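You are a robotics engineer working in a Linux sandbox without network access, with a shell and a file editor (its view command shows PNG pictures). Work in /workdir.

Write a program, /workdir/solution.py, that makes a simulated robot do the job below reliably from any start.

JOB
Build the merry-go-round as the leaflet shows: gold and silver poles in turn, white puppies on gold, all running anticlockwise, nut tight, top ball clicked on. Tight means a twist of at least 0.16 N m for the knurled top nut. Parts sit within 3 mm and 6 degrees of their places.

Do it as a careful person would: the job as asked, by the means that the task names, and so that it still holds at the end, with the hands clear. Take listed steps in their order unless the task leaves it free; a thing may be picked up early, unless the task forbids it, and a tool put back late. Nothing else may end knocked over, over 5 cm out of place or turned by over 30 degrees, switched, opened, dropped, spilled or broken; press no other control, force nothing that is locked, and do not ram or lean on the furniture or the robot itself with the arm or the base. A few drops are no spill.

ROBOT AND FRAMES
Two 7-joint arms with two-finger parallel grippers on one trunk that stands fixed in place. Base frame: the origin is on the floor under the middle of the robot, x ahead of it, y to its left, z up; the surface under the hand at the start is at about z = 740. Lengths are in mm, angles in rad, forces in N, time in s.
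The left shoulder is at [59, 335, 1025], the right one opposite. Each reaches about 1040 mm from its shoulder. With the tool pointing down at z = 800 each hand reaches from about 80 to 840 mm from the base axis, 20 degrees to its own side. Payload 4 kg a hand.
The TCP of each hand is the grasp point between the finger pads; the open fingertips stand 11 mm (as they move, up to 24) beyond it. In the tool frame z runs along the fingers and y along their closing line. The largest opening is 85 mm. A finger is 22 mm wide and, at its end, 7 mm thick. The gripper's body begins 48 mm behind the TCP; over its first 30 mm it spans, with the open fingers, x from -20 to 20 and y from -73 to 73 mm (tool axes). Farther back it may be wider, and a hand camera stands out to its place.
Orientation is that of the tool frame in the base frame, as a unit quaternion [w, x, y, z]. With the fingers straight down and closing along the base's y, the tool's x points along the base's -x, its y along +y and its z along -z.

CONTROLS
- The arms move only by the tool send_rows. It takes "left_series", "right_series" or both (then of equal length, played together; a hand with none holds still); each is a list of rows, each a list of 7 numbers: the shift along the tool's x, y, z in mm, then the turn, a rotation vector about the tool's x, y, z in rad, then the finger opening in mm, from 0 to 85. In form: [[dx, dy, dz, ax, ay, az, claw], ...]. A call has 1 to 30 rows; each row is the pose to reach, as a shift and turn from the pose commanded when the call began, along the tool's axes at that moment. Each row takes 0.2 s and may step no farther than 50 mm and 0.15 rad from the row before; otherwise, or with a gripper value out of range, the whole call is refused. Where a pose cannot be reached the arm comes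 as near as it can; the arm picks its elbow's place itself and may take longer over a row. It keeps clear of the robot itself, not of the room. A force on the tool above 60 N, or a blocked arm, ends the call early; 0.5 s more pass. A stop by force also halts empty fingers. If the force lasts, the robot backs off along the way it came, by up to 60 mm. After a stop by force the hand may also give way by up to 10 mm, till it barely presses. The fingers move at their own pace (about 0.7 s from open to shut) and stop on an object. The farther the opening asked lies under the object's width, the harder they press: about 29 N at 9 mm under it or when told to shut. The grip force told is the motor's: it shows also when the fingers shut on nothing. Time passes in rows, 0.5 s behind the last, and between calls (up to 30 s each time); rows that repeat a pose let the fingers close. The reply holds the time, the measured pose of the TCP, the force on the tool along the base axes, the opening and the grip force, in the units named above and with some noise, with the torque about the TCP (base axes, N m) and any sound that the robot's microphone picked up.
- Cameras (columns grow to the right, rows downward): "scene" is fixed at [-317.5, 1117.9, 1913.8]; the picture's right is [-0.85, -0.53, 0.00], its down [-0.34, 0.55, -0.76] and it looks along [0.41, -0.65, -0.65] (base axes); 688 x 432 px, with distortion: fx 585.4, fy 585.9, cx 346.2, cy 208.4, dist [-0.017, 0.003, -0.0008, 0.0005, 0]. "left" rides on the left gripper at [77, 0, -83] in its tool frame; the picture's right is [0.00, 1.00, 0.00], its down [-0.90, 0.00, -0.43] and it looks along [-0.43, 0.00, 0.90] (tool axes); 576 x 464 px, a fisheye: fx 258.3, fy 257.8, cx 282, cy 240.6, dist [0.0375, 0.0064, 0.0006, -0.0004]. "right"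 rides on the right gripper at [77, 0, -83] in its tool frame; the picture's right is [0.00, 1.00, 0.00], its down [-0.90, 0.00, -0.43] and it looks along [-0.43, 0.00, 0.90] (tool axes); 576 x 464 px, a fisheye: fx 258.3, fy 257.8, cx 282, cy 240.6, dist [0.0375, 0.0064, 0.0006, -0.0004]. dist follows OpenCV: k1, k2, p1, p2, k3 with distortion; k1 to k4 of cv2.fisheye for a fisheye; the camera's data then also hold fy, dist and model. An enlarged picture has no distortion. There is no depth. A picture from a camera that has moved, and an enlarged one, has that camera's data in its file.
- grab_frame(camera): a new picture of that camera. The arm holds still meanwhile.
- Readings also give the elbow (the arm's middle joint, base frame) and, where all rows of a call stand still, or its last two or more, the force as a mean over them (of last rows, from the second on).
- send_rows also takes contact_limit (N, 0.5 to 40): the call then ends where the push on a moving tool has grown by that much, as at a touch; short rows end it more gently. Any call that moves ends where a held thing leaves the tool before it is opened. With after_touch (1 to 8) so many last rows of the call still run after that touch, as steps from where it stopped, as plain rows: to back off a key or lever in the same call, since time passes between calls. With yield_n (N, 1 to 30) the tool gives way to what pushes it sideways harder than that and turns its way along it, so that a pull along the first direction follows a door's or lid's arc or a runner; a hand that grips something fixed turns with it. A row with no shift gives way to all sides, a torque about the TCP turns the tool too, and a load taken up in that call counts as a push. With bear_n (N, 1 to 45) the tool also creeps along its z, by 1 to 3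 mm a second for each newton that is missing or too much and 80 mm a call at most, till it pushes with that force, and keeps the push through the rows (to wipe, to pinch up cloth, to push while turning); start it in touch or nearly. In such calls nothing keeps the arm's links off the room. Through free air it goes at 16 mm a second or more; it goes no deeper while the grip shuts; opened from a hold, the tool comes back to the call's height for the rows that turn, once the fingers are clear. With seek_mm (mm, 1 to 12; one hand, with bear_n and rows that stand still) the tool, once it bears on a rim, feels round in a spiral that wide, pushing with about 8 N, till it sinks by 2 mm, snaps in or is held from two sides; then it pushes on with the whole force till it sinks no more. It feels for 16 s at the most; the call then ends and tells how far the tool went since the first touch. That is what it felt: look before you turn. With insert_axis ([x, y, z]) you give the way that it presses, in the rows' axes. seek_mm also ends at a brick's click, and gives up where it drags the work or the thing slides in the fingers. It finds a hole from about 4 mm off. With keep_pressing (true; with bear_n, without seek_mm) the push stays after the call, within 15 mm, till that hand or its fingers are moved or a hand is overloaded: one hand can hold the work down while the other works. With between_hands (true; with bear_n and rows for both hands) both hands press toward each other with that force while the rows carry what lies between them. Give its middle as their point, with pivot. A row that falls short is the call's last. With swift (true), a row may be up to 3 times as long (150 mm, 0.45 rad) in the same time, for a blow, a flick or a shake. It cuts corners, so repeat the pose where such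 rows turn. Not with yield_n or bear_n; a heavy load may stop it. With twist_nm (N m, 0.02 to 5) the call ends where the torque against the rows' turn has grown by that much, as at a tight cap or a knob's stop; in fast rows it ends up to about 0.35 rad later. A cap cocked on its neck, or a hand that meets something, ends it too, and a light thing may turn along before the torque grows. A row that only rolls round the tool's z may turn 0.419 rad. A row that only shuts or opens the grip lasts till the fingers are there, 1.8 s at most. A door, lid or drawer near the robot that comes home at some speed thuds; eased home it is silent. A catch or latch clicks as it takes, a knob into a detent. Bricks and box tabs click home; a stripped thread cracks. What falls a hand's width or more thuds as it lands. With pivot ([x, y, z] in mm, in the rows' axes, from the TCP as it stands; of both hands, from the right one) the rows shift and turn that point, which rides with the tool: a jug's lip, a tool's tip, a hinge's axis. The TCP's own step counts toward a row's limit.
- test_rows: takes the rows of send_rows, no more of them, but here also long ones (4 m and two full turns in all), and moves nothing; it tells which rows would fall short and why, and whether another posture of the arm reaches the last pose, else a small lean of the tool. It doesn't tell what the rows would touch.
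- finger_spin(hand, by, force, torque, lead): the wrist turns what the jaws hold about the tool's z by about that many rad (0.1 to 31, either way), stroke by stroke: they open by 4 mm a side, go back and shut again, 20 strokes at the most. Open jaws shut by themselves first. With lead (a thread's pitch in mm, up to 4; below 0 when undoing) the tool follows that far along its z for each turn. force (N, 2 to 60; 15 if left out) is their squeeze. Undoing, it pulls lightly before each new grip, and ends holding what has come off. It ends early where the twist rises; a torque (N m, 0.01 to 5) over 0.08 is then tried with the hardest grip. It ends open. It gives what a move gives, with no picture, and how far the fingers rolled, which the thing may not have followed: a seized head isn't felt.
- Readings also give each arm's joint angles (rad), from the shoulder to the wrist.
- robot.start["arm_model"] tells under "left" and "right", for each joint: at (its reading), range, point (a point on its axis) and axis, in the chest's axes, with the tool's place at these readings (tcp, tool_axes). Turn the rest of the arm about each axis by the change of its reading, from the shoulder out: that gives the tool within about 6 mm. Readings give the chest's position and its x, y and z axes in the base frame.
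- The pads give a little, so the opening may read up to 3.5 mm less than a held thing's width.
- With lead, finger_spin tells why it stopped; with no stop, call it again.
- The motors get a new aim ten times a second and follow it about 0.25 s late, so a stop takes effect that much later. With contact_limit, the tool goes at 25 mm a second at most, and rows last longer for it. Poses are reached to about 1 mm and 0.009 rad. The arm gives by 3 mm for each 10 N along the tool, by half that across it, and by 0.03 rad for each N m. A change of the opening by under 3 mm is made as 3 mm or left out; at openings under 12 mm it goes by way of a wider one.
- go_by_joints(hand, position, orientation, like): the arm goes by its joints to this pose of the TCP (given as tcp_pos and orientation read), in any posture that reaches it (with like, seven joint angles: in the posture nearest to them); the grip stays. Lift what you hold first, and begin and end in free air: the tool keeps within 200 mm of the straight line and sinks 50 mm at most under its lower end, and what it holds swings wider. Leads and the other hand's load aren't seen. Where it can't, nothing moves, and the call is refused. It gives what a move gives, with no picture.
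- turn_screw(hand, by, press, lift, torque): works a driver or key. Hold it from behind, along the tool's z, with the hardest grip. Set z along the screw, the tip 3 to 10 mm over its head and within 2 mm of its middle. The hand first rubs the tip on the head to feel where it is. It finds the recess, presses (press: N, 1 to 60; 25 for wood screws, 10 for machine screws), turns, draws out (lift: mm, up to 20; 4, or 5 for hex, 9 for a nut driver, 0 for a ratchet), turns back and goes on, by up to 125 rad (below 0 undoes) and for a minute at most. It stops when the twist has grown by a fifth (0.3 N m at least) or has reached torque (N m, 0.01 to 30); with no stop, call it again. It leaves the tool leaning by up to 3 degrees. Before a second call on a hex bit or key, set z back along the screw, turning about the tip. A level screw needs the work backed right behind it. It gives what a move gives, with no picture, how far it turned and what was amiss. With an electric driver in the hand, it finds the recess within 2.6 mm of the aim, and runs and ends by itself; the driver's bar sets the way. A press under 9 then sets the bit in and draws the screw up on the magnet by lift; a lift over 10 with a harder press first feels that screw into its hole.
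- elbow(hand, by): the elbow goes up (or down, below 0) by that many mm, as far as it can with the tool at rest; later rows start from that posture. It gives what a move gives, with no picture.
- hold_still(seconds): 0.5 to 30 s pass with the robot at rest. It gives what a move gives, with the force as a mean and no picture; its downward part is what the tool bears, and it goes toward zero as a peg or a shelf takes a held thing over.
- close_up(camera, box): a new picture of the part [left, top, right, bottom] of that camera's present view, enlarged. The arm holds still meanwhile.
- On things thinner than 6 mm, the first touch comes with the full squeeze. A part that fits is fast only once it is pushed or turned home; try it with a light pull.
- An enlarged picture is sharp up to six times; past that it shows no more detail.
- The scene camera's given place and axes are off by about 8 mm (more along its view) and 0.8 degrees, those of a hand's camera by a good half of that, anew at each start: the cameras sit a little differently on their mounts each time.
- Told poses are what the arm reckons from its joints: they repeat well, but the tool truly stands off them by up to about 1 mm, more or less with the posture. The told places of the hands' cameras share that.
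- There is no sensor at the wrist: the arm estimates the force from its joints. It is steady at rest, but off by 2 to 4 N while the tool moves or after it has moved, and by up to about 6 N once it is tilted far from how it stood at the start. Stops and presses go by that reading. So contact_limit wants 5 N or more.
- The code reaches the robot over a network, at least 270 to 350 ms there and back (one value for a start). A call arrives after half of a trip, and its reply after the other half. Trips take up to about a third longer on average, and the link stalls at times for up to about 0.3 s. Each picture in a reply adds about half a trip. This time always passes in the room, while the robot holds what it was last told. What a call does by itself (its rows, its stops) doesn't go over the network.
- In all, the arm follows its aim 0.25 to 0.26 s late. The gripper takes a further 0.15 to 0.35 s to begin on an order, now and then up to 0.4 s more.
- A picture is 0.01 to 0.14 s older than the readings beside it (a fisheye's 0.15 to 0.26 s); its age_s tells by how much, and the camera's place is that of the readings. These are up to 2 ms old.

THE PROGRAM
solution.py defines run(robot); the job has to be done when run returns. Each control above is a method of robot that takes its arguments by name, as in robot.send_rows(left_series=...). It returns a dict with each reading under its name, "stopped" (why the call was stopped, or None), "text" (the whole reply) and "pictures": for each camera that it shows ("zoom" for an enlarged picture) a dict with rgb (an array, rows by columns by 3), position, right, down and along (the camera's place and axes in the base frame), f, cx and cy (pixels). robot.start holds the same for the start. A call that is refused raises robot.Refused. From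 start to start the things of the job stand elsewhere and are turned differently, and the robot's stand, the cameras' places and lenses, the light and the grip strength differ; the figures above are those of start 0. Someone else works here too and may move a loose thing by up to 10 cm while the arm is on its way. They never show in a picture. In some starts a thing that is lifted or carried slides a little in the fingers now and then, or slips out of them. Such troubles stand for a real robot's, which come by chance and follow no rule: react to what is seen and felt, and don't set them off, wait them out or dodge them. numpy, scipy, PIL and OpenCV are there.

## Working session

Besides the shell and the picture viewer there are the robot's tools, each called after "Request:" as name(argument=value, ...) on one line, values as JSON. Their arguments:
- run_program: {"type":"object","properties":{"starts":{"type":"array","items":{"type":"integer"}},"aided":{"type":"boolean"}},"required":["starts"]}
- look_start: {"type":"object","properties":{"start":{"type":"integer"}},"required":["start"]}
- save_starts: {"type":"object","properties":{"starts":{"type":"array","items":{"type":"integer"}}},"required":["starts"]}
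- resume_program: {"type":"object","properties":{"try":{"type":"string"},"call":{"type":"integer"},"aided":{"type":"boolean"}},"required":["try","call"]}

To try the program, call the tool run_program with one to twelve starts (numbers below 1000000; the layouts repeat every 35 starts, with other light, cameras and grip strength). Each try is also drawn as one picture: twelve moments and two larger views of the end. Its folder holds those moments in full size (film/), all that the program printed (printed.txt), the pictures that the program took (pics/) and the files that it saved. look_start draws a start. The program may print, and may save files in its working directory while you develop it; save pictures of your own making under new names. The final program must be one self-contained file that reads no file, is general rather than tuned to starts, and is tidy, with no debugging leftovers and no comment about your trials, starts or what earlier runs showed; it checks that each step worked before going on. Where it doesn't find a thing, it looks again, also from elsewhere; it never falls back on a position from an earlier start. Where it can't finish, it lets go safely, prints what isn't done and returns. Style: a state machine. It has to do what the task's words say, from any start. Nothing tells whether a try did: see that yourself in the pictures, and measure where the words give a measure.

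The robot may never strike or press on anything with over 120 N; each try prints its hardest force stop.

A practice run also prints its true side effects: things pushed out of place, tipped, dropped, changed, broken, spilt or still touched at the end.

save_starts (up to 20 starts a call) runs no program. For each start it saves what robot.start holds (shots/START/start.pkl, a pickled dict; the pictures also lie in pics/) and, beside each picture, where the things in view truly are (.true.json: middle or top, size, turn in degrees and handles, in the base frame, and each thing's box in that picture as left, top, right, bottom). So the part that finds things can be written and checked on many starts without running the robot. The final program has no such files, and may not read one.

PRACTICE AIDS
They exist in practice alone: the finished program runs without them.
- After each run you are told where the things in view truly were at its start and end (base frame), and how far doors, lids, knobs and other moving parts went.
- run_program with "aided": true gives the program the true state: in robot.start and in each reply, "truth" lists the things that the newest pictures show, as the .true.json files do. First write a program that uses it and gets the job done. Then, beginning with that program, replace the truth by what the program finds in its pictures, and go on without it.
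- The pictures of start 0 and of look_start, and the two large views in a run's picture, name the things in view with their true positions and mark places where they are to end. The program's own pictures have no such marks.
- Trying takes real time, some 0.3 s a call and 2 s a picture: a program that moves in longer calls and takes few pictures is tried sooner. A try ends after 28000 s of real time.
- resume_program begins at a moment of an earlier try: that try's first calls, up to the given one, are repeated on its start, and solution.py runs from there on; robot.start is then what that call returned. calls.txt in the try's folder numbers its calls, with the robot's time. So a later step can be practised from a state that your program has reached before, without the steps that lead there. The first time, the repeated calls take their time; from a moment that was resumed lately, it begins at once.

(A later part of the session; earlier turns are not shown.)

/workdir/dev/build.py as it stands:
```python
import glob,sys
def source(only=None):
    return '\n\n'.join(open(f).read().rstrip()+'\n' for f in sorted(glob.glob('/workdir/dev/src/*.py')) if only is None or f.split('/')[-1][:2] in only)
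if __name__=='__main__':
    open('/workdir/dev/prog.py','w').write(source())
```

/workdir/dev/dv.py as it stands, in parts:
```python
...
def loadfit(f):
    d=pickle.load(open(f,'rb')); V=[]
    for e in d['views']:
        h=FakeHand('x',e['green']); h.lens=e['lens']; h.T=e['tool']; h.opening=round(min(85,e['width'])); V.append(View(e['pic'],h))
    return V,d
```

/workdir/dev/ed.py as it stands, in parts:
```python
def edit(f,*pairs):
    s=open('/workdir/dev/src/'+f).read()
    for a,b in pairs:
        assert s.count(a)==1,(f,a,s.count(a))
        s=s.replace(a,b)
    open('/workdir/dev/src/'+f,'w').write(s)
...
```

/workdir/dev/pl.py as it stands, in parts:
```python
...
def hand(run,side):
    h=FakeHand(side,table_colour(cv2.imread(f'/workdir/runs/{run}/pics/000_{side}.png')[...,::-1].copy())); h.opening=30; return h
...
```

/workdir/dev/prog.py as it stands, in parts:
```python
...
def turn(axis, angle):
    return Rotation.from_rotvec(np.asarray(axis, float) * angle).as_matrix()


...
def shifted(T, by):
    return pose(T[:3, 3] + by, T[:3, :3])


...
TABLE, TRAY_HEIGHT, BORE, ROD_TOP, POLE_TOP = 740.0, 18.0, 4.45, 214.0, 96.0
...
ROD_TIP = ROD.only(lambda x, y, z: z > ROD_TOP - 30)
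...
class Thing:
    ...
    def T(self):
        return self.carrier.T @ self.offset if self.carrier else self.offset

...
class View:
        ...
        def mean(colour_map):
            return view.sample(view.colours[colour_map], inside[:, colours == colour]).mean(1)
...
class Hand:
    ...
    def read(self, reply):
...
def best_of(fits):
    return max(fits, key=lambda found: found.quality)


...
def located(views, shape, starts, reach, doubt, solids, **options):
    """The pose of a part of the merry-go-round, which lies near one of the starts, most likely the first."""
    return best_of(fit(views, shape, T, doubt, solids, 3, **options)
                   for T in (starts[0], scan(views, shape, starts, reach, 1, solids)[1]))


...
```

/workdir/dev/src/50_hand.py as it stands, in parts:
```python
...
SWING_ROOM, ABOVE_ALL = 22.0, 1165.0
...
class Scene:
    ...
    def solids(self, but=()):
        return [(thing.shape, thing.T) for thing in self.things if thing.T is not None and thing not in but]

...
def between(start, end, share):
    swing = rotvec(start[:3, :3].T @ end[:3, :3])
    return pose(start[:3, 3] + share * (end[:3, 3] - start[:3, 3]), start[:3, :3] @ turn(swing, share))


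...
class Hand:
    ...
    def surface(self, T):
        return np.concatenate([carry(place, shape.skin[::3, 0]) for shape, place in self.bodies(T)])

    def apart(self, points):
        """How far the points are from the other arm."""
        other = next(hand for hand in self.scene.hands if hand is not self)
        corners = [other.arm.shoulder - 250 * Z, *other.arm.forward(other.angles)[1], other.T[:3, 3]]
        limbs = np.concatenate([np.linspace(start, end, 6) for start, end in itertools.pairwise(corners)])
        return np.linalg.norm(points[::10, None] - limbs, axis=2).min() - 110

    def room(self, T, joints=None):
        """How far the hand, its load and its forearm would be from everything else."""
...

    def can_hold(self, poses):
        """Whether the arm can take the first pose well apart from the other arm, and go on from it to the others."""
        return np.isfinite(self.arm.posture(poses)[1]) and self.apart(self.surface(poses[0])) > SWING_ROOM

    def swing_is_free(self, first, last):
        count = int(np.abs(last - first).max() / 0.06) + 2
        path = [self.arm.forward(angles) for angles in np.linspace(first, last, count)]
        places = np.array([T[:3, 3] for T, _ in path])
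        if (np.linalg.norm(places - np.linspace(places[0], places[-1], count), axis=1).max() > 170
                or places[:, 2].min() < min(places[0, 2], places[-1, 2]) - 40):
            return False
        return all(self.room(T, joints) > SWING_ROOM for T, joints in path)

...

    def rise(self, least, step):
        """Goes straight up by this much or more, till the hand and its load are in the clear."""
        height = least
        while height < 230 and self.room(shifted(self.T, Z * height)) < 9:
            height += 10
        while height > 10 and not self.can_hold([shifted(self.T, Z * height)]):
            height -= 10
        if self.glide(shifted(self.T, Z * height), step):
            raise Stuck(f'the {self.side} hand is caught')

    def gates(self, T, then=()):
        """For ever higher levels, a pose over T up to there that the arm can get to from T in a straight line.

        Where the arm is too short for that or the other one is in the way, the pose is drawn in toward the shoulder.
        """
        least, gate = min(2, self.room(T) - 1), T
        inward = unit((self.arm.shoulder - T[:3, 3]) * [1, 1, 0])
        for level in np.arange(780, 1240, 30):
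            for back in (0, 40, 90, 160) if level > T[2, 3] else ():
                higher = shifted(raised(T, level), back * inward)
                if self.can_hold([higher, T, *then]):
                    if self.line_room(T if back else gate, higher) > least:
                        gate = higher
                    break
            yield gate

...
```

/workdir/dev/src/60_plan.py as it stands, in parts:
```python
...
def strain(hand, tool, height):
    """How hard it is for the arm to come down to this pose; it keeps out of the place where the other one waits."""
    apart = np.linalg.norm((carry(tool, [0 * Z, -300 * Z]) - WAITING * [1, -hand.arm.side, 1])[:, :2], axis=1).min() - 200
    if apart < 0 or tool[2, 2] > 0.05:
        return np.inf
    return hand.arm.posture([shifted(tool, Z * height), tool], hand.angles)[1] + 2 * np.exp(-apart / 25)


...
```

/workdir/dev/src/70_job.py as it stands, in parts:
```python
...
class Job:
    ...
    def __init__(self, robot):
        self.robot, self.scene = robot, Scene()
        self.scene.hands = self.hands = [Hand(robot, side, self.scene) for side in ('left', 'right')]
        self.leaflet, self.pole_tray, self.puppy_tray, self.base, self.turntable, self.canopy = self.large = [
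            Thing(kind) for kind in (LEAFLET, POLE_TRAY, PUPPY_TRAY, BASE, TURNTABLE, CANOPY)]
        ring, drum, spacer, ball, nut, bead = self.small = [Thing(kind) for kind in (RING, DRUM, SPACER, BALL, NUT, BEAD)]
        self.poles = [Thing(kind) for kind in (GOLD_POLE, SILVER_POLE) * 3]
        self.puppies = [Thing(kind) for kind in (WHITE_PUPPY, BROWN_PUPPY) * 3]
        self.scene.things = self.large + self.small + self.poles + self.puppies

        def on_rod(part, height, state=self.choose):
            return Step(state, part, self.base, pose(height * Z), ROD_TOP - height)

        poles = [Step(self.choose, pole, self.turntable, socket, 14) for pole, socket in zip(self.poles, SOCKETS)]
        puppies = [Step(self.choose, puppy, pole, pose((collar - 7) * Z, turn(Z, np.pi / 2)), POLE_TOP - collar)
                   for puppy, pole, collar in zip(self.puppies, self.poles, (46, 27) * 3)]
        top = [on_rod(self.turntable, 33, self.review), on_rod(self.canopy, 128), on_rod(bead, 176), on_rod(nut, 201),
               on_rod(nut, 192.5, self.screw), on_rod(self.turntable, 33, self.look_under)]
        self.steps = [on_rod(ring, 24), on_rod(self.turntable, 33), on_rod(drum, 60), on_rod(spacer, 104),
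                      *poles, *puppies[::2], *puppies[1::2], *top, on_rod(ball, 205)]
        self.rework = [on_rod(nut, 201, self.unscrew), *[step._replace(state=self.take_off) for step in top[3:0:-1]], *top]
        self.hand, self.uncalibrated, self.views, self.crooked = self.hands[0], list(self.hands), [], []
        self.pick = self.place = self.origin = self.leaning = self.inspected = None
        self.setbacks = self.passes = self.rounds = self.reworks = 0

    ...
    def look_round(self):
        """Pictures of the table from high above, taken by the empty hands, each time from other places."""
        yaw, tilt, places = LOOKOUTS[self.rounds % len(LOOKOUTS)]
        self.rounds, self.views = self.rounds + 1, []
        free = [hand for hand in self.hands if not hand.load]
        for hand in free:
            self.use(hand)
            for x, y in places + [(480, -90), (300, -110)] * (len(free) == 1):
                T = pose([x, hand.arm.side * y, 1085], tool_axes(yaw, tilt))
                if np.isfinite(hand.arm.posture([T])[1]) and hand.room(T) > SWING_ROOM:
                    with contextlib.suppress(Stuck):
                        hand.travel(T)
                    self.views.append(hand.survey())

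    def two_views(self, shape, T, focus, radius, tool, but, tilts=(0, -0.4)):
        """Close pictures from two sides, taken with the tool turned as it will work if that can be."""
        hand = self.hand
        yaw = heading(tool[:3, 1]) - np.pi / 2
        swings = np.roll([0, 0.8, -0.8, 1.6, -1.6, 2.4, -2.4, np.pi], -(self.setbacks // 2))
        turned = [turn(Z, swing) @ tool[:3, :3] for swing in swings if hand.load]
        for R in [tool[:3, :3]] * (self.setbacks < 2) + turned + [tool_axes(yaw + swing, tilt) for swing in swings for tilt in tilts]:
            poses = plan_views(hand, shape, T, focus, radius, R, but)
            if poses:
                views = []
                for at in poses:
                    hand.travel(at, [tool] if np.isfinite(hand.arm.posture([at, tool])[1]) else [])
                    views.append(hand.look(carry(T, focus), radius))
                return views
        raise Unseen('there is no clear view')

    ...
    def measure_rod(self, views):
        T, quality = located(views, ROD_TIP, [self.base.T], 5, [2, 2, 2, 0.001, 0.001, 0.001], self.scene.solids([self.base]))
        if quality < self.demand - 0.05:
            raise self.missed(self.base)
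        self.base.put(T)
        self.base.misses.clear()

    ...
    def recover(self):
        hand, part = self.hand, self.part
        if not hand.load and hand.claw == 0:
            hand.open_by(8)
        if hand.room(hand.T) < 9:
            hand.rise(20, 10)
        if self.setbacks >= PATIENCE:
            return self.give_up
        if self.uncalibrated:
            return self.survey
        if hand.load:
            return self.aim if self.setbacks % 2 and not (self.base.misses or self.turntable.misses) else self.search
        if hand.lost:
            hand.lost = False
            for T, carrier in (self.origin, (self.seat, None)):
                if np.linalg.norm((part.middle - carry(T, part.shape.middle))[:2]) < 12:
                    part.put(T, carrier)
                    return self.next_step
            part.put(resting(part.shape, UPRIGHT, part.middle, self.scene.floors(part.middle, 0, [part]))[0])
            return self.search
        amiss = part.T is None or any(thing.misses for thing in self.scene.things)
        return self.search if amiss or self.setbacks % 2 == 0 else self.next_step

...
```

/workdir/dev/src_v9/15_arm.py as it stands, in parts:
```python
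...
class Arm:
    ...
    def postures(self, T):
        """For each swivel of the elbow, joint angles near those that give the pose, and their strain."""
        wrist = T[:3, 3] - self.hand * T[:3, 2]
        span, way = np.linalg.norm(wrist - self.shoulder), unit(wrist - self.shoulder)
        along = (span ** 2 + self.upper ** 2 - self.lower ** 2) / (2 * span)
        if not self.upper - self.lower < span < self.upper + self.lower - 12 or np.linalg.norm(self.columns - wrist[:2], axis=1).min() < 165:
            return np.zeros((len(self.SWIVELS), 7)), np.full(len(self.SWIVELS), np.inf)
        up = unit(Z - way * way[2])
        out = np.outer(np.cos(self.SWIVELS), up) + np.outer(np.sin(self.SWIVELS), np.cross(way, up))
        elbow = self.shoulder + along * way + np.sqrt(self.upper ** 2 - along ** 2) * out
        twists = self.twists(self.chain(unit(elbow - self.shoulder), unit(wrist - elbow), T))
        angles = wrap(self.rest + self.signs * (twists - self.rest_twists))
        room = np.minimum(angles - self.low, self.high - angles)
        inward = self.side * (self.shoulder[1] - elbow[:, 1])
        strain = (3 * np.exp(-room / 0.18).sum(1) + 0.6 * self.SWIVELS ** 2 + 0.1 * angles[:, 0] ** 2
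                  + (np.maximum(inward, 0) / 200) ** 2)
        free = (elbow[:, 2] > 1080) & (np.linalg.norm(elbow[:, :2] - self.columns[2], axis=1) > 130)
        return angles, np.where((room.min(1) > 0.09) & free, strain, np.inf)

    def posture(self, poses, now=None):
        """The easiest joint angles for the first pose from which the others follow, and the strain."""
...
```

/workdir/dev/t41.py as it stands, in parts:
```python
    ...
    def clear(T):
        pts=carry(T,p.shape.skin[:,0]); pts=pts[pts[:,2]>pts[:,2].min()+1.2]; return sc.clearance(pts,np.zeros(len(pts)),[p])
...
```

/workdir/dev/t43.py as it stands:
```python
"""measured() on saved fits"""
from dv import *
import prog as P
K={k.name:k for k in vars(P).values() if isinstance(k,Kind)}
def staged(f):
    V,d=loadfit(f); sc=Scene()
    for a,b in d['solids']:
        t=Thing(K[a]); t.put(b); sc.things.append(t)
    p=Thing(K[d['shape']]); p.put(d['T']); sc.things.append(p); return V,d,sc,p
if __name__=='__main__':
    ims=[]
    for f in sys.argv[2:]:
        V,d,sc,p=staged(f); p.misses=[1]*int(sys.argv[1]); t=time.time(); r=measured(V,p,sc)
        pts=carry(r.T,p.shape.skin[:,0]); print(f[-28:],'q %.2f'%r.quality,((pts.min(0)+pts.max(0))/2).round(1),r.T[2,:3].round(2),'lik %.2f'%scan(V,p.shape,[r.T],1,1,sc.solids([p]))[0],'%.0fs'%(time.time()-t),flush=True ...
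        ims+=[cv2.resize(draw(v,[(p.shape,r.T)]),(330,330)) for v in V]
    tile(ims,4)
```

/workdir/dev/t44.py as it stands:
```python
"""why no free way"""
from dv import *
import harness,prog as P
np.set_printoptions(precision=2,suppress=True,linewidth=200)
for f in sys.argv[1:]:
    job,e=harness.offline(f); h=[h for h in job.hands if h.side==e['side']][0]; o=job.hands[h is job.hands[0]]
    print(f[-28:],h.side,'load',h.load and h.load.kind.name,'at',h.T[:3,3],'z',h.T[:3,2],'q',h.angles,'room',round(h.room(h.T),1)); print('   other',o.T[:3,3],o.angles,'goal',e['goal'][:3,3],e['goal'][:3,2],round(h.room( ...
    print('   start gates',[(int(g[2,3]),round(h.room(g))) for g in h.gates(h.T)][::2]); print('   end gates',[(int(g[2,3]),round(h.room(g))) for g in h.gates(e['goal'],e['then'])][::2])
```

View /workdir/dev/m1.png

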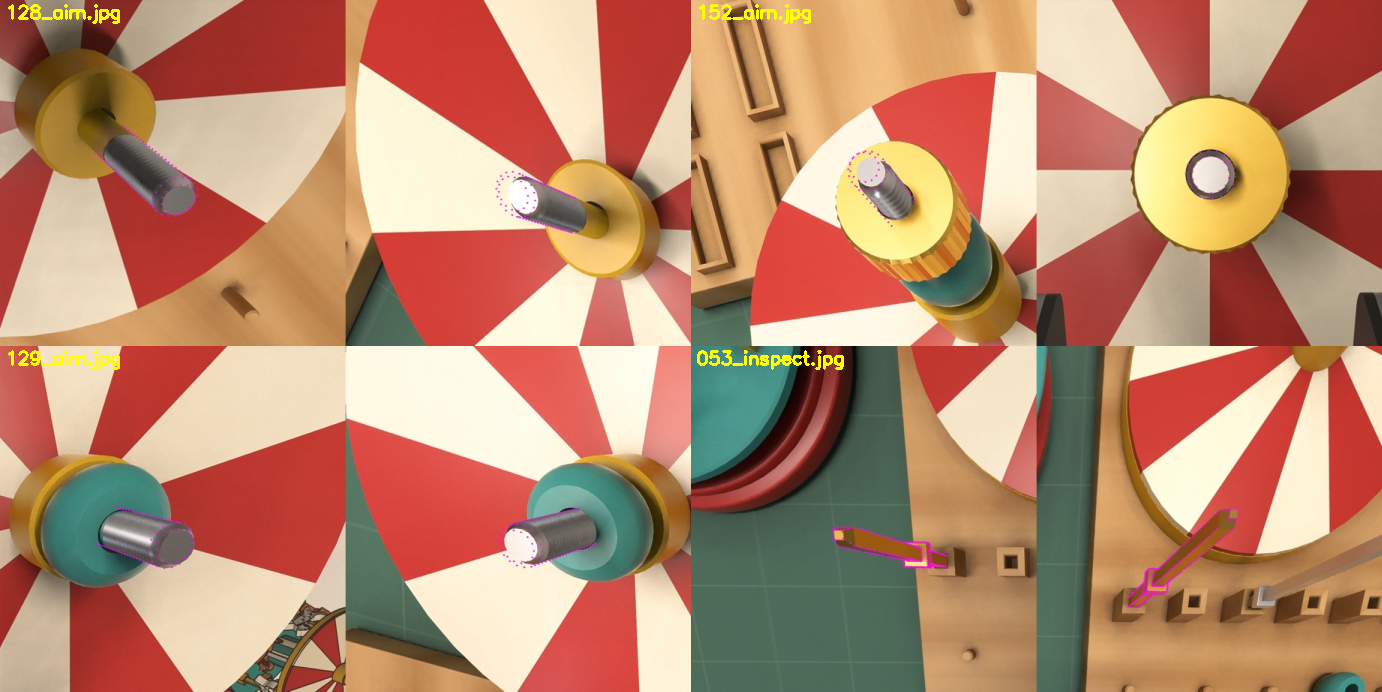

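```bash
cd /workdir/dev; cat > t50.py <<'E'
"""rod tip variants"""
from t43 import *
import re,glob
R=[]
for r in sorted(glob.glob('/workdir/runs/046_*')+glob.glob('/workdir/runs/041_*'))[int(sys.argv[1])::2]:
    L=open(r+'/log.txt').read()
    for m in re.finditer(r'\] aim (bead|nut|top ball|canopy|spacer)\n\s+loc#(\d+)',L):
        V,d=loadfit(f'{r}/fits/{int(m[2]):03d}.pkl'); so=[(K[a].shape,b) for a,b in d['solids']]
        T0=d['T'].copy(); T1=T0.copy(); T1[2,3]=740
        o=[located(V,ROD_TIP,[T0],5,[2,2,2,.001,.001,.001],so),located(V,ROD_TIP,[T1],5,[2,2,.5,.001,.001,.001],so),located(V,ROD_TIP,[T1],5,[2,2,.25,.001,.001,.001],so),
           best_of(located(V,ROD_TIP,[shifted(T1,k*Z)],5,[2,2,.3,.001,.001,.001],so) for k in(0,-1.2,1.2))]
        R.append([x.quality for x in o])
        if min(R[-1])<0.8: print(r[-9:],m[2],m[1],*['| %.2f %s'%(x.quality,(x.T[:3,3]-[*o[0].T[:2,3],740]).round(1)) for x in o],flush=True)
R=np.array(R); print(len(R),R.mean(0).round(3),(R<0.7).sum(0))
E
(python3 t50.py 0 > /tmp/a.txt 2>&1 & python3 t50.py 1 > /tmp/b.txt 2>&1; wait); cat /tmp/a.txt /tmp/b.txt
```

```text
41_start0 22 spacer | 0.77 [ 0.   0.  -0.9] | 0.92 [ 0.  -0.   0.2] | 0.90 [ 0.  -0.   0.1] | 0.91 [-0.  -0.   0.1]
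41_start4 19 spacer | 0.76 [ 0.   0.  -1.2] | 0.90 [-0.  -0.  -0.1] | 0.89 [-0.  -0.  -0.1] | 0.90 [-0.  -0.  -0.1]
41_start4 116 canopy | 0.67 [0.  0.  0.9] | 0.66 [ 0.  -0.1  0.4] | 0.59 [ 0.1 -0.7 -0. ] | 0.69 [ 0.1 -0.6 -1.2]
41_start4 129 nut | 0.71 [0.  0.  0.8] | 0.90 [-0.  -0.1 -0. ] | 0.90 [-0.  -0.1 -0. ] | 0.90 [-0.  -0.1 -0. ]
41_start4 151 top ball | 0.87 [ 0.   0.  -1.3] | 0.63 [ 1.9 -2.2 -0.4] | 0.60 [ 2.4 -2.3 -0.1] | 0.87 [ 0.  -0.1 -1.3]
_start107 22 spacer | 0.70 [ 0.  0. -2.] | 0.81 [-0.  -0.  -0.2] | 0.76 [-0.  -0.  -0.1] | 0.86 [ 0.  -0.  -1.1]
_start107 119 canopy | 0.72 [ 0.   0.  -0.4] | 0.86 [0. 0. 0.] | 0.86 [0. 0. 0.] | 0.83 [ 0.  0. -0.]
_start107 152 top ball | 0.67 [0.  0.  2.1] | 0.90 [0.  0.  0.1] | 0.87 [0.1 0.  0. ] | 0.90 [0. 0. 0.]
_start107 153 top ball | 0.81 [ 0.   0.  -0.6] | 0.76 [-0.  -0.1 -0.2] | 0.65 [-0.1 -0.1  0. ] | 0.86 [-0.1 -0.1 -1.2]
_start112 128 bead | 0.50 [0.  0.  1.2] | 0.52 [-0.   0.   0.2] | 0.52 [-0.   0.1  0. ] | 0.73 [ 0.2 -0.6 -1.2]
_start112 208 nut | 0.95 [ 0.   0.  -1.2] | 0.80 [ 0.2  0.2 -0.4] | 0.82 [ 0.3  0.3 -0.1] | 0.95 [-0.  -0.  -1.2]
_start112 301 top ball | 0.89 [ 0.   0.  -0.9] | 0.85 [-0.1  0.1 -0.3] | 0.67 [-0.1  0.2  0. ] | 0.88 [-0.   0.1 -1.1]
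6_start83 135 nut | 0.77 [ 0.   0.  -0.5] | 0.86 [ 0.   0.1 -0.2] | 0.82 [ 0.1  0.1 -0.1] | 0.82 [ 0.   0.1 -0.1]
35 [0.86  0.867 0.844 0.882] [3 3 5 1]
41_start1 19 spacer | 0.72 [ 0.   0.  -0.7] | 0.65 [-0.  -0.  -0.1] | 0.87 [-0.  -0.   0.1] | 0.87 [-0.  -0.   0.1]
41_start1 159 canopy | 0.66 [ 0.   0.  -0.3] | 0.72 [ 0.  -0.  -0.1] | 0.72 [-0.   0.1 -0. ] | 0.75 [-0.1  0.6  1.3]
41_start1 166 bead | 0.65 [0. 0. 1.] | 0.58 [0.  0.  0.2] | 0.59 [-0.  -0.1  0. ] | 0.71 [-0.2 -0.7 -1.1]
41_start1 173 nut | 0.83 [ 0.   0.  -0.4] | 0.78 [ 0.  -0.  -0.2] | 0.76 [ 0.  -0.  -0.1] | 0.76 [ 0.  -0.  -0.1]
41_start1 195 top ball | 0.74 [ 0.  0. -1.] | 0.83 [ 0.  -0.2  0.2] | 0.83 [ 0.  -0.1  0.1] | 0.83 [ 0.  -0.2  0.1]
41_start3 21 spacer | 0.77 [ 0.   0.  -0.7] | 0.89 [0.  0.  0.4] | 0.86 [-0.   0.   0.2] | 0.89 [ 0.  -0.   0.7]
41_start3 118 canopy | 0.78 [0.  0.  1.1] | 0.75 [-0.1 -0.2  0.1] | 0.75 [-0.2 -0.2  0. ] | 0.76 [0.  0.1 1.3]
41_start3 124 bead | 0.79 [ 0.   0.  -0.2] | 0.82 [ 0.  -0.  -0.1] | 0.83 [ 0.  -0.1 -0. ] | 0.85 [ 0.  -0.1 -0. ]
41_start5 128 canopy | 0.87 [ 0.   0.  -0.1] | 0.72 [0.1 0.2 0.1] | 0.79 [0.1 0.1 0. ] | 0.79 [0.1 0.1 0. ]
41_start5 140 nut | 0.82 [ 0.   0.  -0.7] | 0.76 [ 0.1 -0.  -0.3] | 0.76 [-0.   0.  -0.1] | 0.76 [ 0.  -0.  -0.1]
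41_start5 160 top ball | 0.85 [ 0.  0. -2.] | 0.84 [ 0.1 -0.1 -0.5] | 0.73 [-0.1  0.3  0.1] | 0.88 [-0.1  0.2 -1.1]
_start108 129 nut | 0.65 [0.  0.  0.1] | 0.54 [-0.  -0.   0.1] | 0.62 [-0. -0.  0.] | 0.67 [-0.1 -0.  -1.2]
_start108 152 top ball | 0.97 [ 0.   0.  -0.8] | 0.89 [-0.1 -0.1 -0.5] | 0.78 [-0.1 -0.1 -0.2] | 0.88 [ 0.   0.  -1.1]
_start114 141 canopy | 0.91 [ 0.   0.  -0.5] | 0.89 [-0.2  0.2 -0.2] | 0.74 [-0.2  0.2 -0.1] | 0.79 [-0.1  0.1 -1.2]
_start114 147 bead | 0.87 [ 0.   0.  -0.5] | 0.84 [-0.   0.  -0.3] | 0.77 [-0.   0.  -0.2] | 0.80 [-0.   0.  -0.2]
_start114 153 nut | 0.96 [ 0.   0.  -0.9] | 0.86 [ 0.   0.1 -0.4] | 0.74 [ 0.1  0.3 -0.1] | 0.98 [-0.  -0.1 -1.2]
28 [0.833 0.824 0.808 0.842] [3 3 2 1]
```

```bash
cd /workdir/dev; python3 - <<'E'
from ed import *
edit('15_arm.py',('''        """For each swivel of the elbow, joint angles near those that give the pose, and their strain."""
''','''        """For each swivel of the elbow, joint angles near those that give the pose, and their strain.

        A posture just past the limits is MARGINAL: none is planned, but the arm may get into one and out again.
        """
'''),
('''        if not self.upper - self.lower < span < self.upper + self.lower - 12 or np.linalg.norm(self.columns - wrist[:2], axis=1).min() < 165:
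''','''        spare = min(self.upper + self.lower - 12 - span, np.linalg.norm(self.columns - wrist[:2], axis=1).min() - 165)
        if spare < -10 or span < self.upper - self.lower:
'''),
('''        free = (elbow[:, 2] > 1080) & (np.linalg.norm(elbow[:, :2] - self.columns[2], axis=1) > 130)
        return angles, np.where((room.min(1) > 0.09) & free, strain, np.inf)
''','''        spare = np.min([200 * (room.min(1) - 0.09), elbow[:, 2] - 1080, np.linalg.norm(elbow[:, :2] - self.columns[2], axis=1) - 130], 0).clip(max=spare)
        return angles, np.where(spare > -10, strain + MARGINAL * (spare < 0), np.inf)
'''),
('''turn(Z, np.pi / 2))


def tool_axes''','''turn(Z, np.pi / 2))
MARGINAL = 20.0


def tool_axes'''))
edit('60_plan.py',('''    return hand.arm.posture([shifted(tool, Z * height), tool], hand.angles)[1] + 2 * np.exp(-apart / 25)
''','''    effort = hand.arm.posture([shifted(tool, Z * height), tool], hand.angles)[1]
    return effort + 2 * np.exp(-apart / 25) if effort < MARGINAL or hand.load else np.inf
'''))
edit('50_hand.py',('''    def rise(self, least, step):
        """Goes straight up by this much or more, till the hand and its load are in the clear."""
        height = least
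        while height < 230 and self.room(shifted(self.T, Z * height)) < 9:
            height += 10
        while height > 10 and not self.can_hold([shifted(self.T, Z * height)]):
''','''    def rise(self, least, step, room=9):
        """Goes straight up by this much or more, till the hand and its load have this room."""
        height = least
        while height < 230 and self.room(shifted(self.T, Z * height)) < room:
            height += 10
        while height > 10 and self.can_hold([self.T]) and not self.can_hold([shifted(self.T, Z * height)]):
'''))
edit('70_job.py',('''        if hand.room(hand.T) < 9:
            hand.rise(20, 10)
''','''        if hand.room(hand.T) < SWING_ROOM:
            hand.rise(20, 10, SWING_ROOM + 2)
'''),
('''                if np.isfinite(hand.arm.posture([T])[1]) and hand.room(T) > SWING_ROOM:''','''                if hand.arm.posture([T])[1] < MARGINAL and hand.room(T) > SWING_ROOM:'''),
('''[tool] if np.isfinite(hand.arm.posture([at, tool])[1]) else [])''','''[tool] if hand.arm.posture([at, tool])[1] < MARGINAL else [])'''),
('''        T, quality = located(views, ROD_TIP, [self.base.T], 5, [2, 2, 2, 0.001, 0.001, 0.001], self.scene.solids([self.base]))
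        if quality < self.demand - 0.05:
''','''        starts = [shifted(self.base.T, Z * (TABLE + off - self.base.T[2, 3])) for off in (0, -1.2, 1.2)]
        T, quality = best_of(located(views, ROD_TIP, [start], 5, [2, 2, 0.3, 0.001, 0.001, 0.001], self.scene.solids([self.base])) for start in starts)
        if quality < self.demand - 0.1:
'''))
E
python3 build.py; python3 t44.py ../runs/046_start86/stuck_214.pkl; grep -n "posture(" src/*.py | cut -c1-190
```

```text
ns/046_start86/stuck_214.pkl right load spacer at [ 263.3 -198.8  803.1] z [ 0.32 -0.59 -0.74] q [ 0.7   0.91 -0.79  2.24  1.02  1.3  -0.27] room 1.8
   other [ 300.6  459.8 1084.1] [-0.65 -0.08 -0.13  1.81 -0.01  1.41 -0.79] goal [ 399.23    1.11 1000.18] [-0.31  0.59 -0.74] 11.5 (array([ 0.03,  0.52, -0.46,  1.65, -0.57,  1.12, -1.26]), np.float64(0.5015952447709361))
   start gates [(803, 2), (840, 27), (900, 30), (960, 30), (1020, 30), (1080, 30), (1140, 30), (1200, 30)]
   end gates [(1000, 11), (1000, 11), (1000, 11), (1000, 11), (1020, 30), (1080, 30), (1140, 30), (1200, 30)]
src/15_arm.py:111:    def posture(self, poses, now=None):
src/50_hand.py:186:        return np.isfinite(self.arm.posture(poses)[1]) and self.apart(self.surface(poses[0])) > SWING_ROOM
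src/50_hand.py:262:        angles, strain = self.arm.posture([goal, *then], self.angles)
src/50_hand.py:275:                last = self.arm.posture([end, goal, *then], self.angles)[0]
src/50_hand.py:292:        self.swing(end, self.arm.posture([end, goal, *then], self.angles)[0], 0)
src/60_plan.py:65:    effort = hand.arm.posture([shifted(tool, Z * height), tool], hand.angles)[1]
src/60_plan.py:197:        if np.isfinite(crowding(scene, 0, path + upward(path[-1], 100), [thing]) + hand.arm.posture([tool, path[-1]])[1]):
src/60_plan.py:219:        if unit(eye - point)[2] < 0.3 or hand.arm.posture([tool])[1] > 2.5 or hand.room(tool) < 27:
src/70_job.py:94:                postures = [hand.arm.posture([T], hand.angles) for T in poses]
src/70_job.py:117:                if hand.arm.posture([T])[1] < MARGINAL and hand.room(T) > SWING_ROOM:
src/70_job.py:133:                    hand.travel(at, [tool] if hand.arm.posture([at, tool])[1] < MARGINAL else [])
src/70_job.py:177:                angles, effort = hand.arm.posture([T])
```

```bash
cd /workdir/dev; python3 - <<'E'
from ed import *
between('50_hand.py','    def can_hold(self, poses):','    def swing_is_free','''    def can_hold(self, T, then):
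        """Whether the arm can take this pose well apart from the other arm, and as well as the poses that it is to go on to."""
        limit = MARGINAL if self.arm.posture(then)[1] < MARGINAL else np.inf
        return self.arm.posture([T, *then])[1] < limit and self.apart(self.surface(T)) > SWING_ROOM

''')
edit('50_hand.py',('self.can_hold([self.T]) and not self.can_hold([shifted(self.T, Z * height)]):','self.can_hold(self.T, [self.T]) and not self.can_hold(shifted(self.T, Z * height), [self.T]):'),
('if self.can_hold([higher, T, *then]):','if self.can_hold(higher, [T, *then]):'))
E
python3 build.py; python3 t44.py ../runs/046_start86/stuck_214.pkl ../runs/04[34]*/stuck_*.pkl 2>&1 | cut -c1-200 | grep -v other | head -40
```

```text
ns/046_start86/stuck_214.pkl right load spacer at [ 263.3 -198.8  803.1] z [ 0.32 -0.59 -0.74] q [ 0.7   0.91 -0.79  2.24  1.02  1.3  -0.27] room 1.8
   start gates [(803, 2), (840, 27), (900, 30), (960, 30), (1020, 30), (1080, 30), (1140, 30), (1200, 30)]
   end gates [(1000, 11), (1000, 11), (1000, 11), (1000, 11), (1020, 30), (1080, 30), (1140, 30), (1200, 30)]
s/044_start12/stuck_1135.pkl right load brown puppy at [ 309.   381.7 1021.9] z [ 0.2   0.44 -0.88] q [ 0.99  0.87 -0.72  0.89  0.74  1.08  0.08] room -81.5
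   start gates [(1021, -82), (1021, -82), (1021, -82), (1021, -82), (1021, -82), (1080, 30), (1140, 30), (1200, 30)]
   end gates [(781, 11), (840, 30), (900, 30), (960, 30), (1020, 30), (1080, 30), (1080, 30), (1080, 30)]
s/044_start12/stuck_1137.pkl right load brown puppy at [ 312.1  388.7 1049. ] z [ 0.16  0.34 -0.93] q [ 1.12  0.98 -0.68  0.44  0.67  1.42  0.28] room -89.9
   start gates [(1049, -90), (1049, -90), (1049, -90), (1049, -90), (1049, -90), (1080, 30), (1140, 30), (1200, 30)]
   end gates [(781, 11), (840, 30), (900, 30), (960, 30), (1020, 30), (1080, 30), (1080, 30), (1080, 30)]
s/044_start79/stuck_1183.pkl right load white puppy at [310.4   7.  916. ] z [ 0.25 -0.67 -0.7 ] q [ 1.28  0.83  0.04  1.34  0.44  1.63 -2.58] room 12.1
   start gates [(916, 12), (916, 12), (916, 12), (960, 30), (1020, 30), (1080, 30), (1110, 30), (1110, 30)]
   end gates [(787, 12), (840, 23), (900, 30), (960, 30), (1020, 30), (1020, 30), (1020, 30), (1020, 30)]
s/044_start79/stuck_1200.pkl right load white puppy at [ 449.4 -460.1  849.8] z [-0.3  -0.65 -0.7 ] q [ 0.3   0.8   0.25  1.72  0.55  1.14 -2.45] room 30
   start gates [(849, 30), (849, 30), (900, 30), (960, 30), (1020, 30), (1080, 30), (1140, 30), (1200, 30)]
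   end gates [(787, 12), (840, 24), (900, 30), (960, 30), (1020, 30), (1020, 30), (1020, 30), (1020, 30)]
s/044_start79/stuck_1224.pkl right load None at [380.4 441.6 810.7] z [-0.01  0.71 -0.7 ] q [ 0.71  1.3  -0.9   1.02  0.83  0.4   0.15] room 20.4
   start gates [(810, 20), (840, 30), (900, 30), (960, 30), (1020, 26), (1080, 30), (1140, 30), (1200, 30)]
   end gates [(1085, 30), (1085, 30), (1085, 30), (1085, 30), (1085, 30), (1085, 30), (1140, 30), (1200, 30)]
s/044_start79/stuck_1474.pkl left load None at [ 294.8 -350.4  857.1] z [-0.08 -0.39 -0.92] q [ 0.86  1.02 -0.67  1.08  0.45  0.83 -2.76] room 30
   start gates [(857, 30), (857, 30), (900, 30), (960, 25), (1020, 25), (1080, 30), (1140, 30), (1200, 30)]
   end gates [(829, -4), (840, 30), (900, 30), (960, 30), (990, 30), (990, 30), (990, 30), (990, 30)]
s/044_start79/stuck_1495.pkl left load top ball at [ 254.4 -301.5 1201.3] z [ 0.12 -0.41 -0.91] q [ 0.99  0.7  -0.93  0.61  0.7   1.56 -0.2 ] room 5.3
   start gates [(1201, 5), (1201, 5), (1201, 5), (1201, 5), (1201, 5), (1201, 5), (1201, 5), (1201, 5)]
   end gates [(987, 11), (987, 11), (987, 11), (987, 11), (1020, 30), (1080, 30), (1140, 30), (1200, 30)]
ns/044_start79/stuck_977.pkl left load None at [ 298.1  459.5 1081. ] z [ 0.   -0.01 -1.  ] q [-0.4  -0.09  0.1   1.84  0.    1.4  -0.03] room 30
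   start gates [(1081, 30), (1081, 30), (1081, 30), (1081, 30), (1081, 30), (1081, 30), (1140, 30), (1200, 30)]
   end gates [(1085, 30), (1085, 30), (1085, 30), (1085, 30), (1085, 30), (1085, 30), (1140, 30), (1200, 30)]
s/044_start80/stuck_1056.pkl right load white puppy at [410.3 -46.6 804.6] z [-0.29  0.46 -0.84] q [ 0.11  0.79 -0.3   1.8  -0.51  0.78 -0.95] room 26.2
   start gates [(804, 26), (840, 30), (900, 30), (960, 30), (1020, 30), (1080, 30), (1140, 30), (1200, 30)]
   end gates [(782, 12), (840, 30), (900, 30), (960, 27), (1020, 30), (1080, 30), (1140, 30), (1140, 30)]
s/044_start80/stuck_1085.pkl right load None at [415.7 441.5 850.1] z [ 0.22  0.81 -0.55] q [ 0.64  1.31 -1.02  1.25  2.15  0.39 -1.23] room 24.5
   start gates [(850, 25), (850, 25), (900, 30), (960, 27), (1020, 30), (1080, 30), (1140, 30), (1170, 30)]
   end gates [(1085, 30), (1085, 30), (1085, 30), (1085, 30), (1085, 30), (1085, 30), (1140, 30), (1200, 30)]
```

```bash
cd /workdir; ls; ls dev dev/src; wc -l dev/src/*.py; ls runs | tail -20
```

```text
dev
pics
runs
shots
solution.py
start0
dev:
__pycache__
build.py
cal1.py
cal2.py
col1.py
core0.py
corr7.pkl
dims.py
dims2.py
dims3.py
dv.py
ed.py
errs.py
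ev.py
exp_ball.py
exp_drag.py
exp_twist.py
eye.py
grip1.py
harness.py
lib0.py
m1.png
m2.png
mont.py
ortho0.py
pl.py
prog.py
prog_old.py
sf.py
showlog.py
sl.py
solution_v5.py
solution_v7.py
solution_v9.py
src
src_v2
src_v3
src_v4
src_v5
src_v6
src_v7
src_v8
src_v9
stub.py
stub_drop.py
summ.py
t1.py
t10.py
t11.py
t12.py
t13.py
t14.py
t15.py
t16.py
t17.py
t18.py
t19.py
t2.py
t20.py
t21.py
t22.py
t23.py
t24.py
t25.py
t26.py
t27.py
t28.py
t29.py
t3.py
t30.py
t31.py
t32.py
t33.py
t34.py
t35.py
t36.py
t37.py
t38.py
t39.py
t4.py
t40.py
t41.py
t42.py
t43.py
t44.py
t45.py
t46.py
t47.py
t48.py
t49.py
t5.py
t50.py
t6.py
t7.py
t8.py
t9.py
t_arm.py
t_c.py
t_show.py

dev/src:
00_header.py
10_geometry.py
15_arm.py
20_parts.py
30_vision.py
50_hand.py
55_find.py
60_plan.py
70_job.py
    15 dev/src/00_header.py
   295 dev/src/10_geometry.py
   126 dev/src/15_arm.py
   235 dev/src/20_parts.py
   272 dev/src/30_vision.py
   311 dev/src/50_hand.py
   209 dev/src/55_find.py
   231 dev/src/60_plan.py
   752 dev/src/70_job.py
  2446 total
042_start78
042_start79
042_start80
042_start81
043_start12
043_start77
043_start79
043_start80
044_start12
044_start77
044_start79
044_start80
045_start3
045_start8
046_start107
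046_start108
046_start112
046_start114
046_start83
046_start86
```

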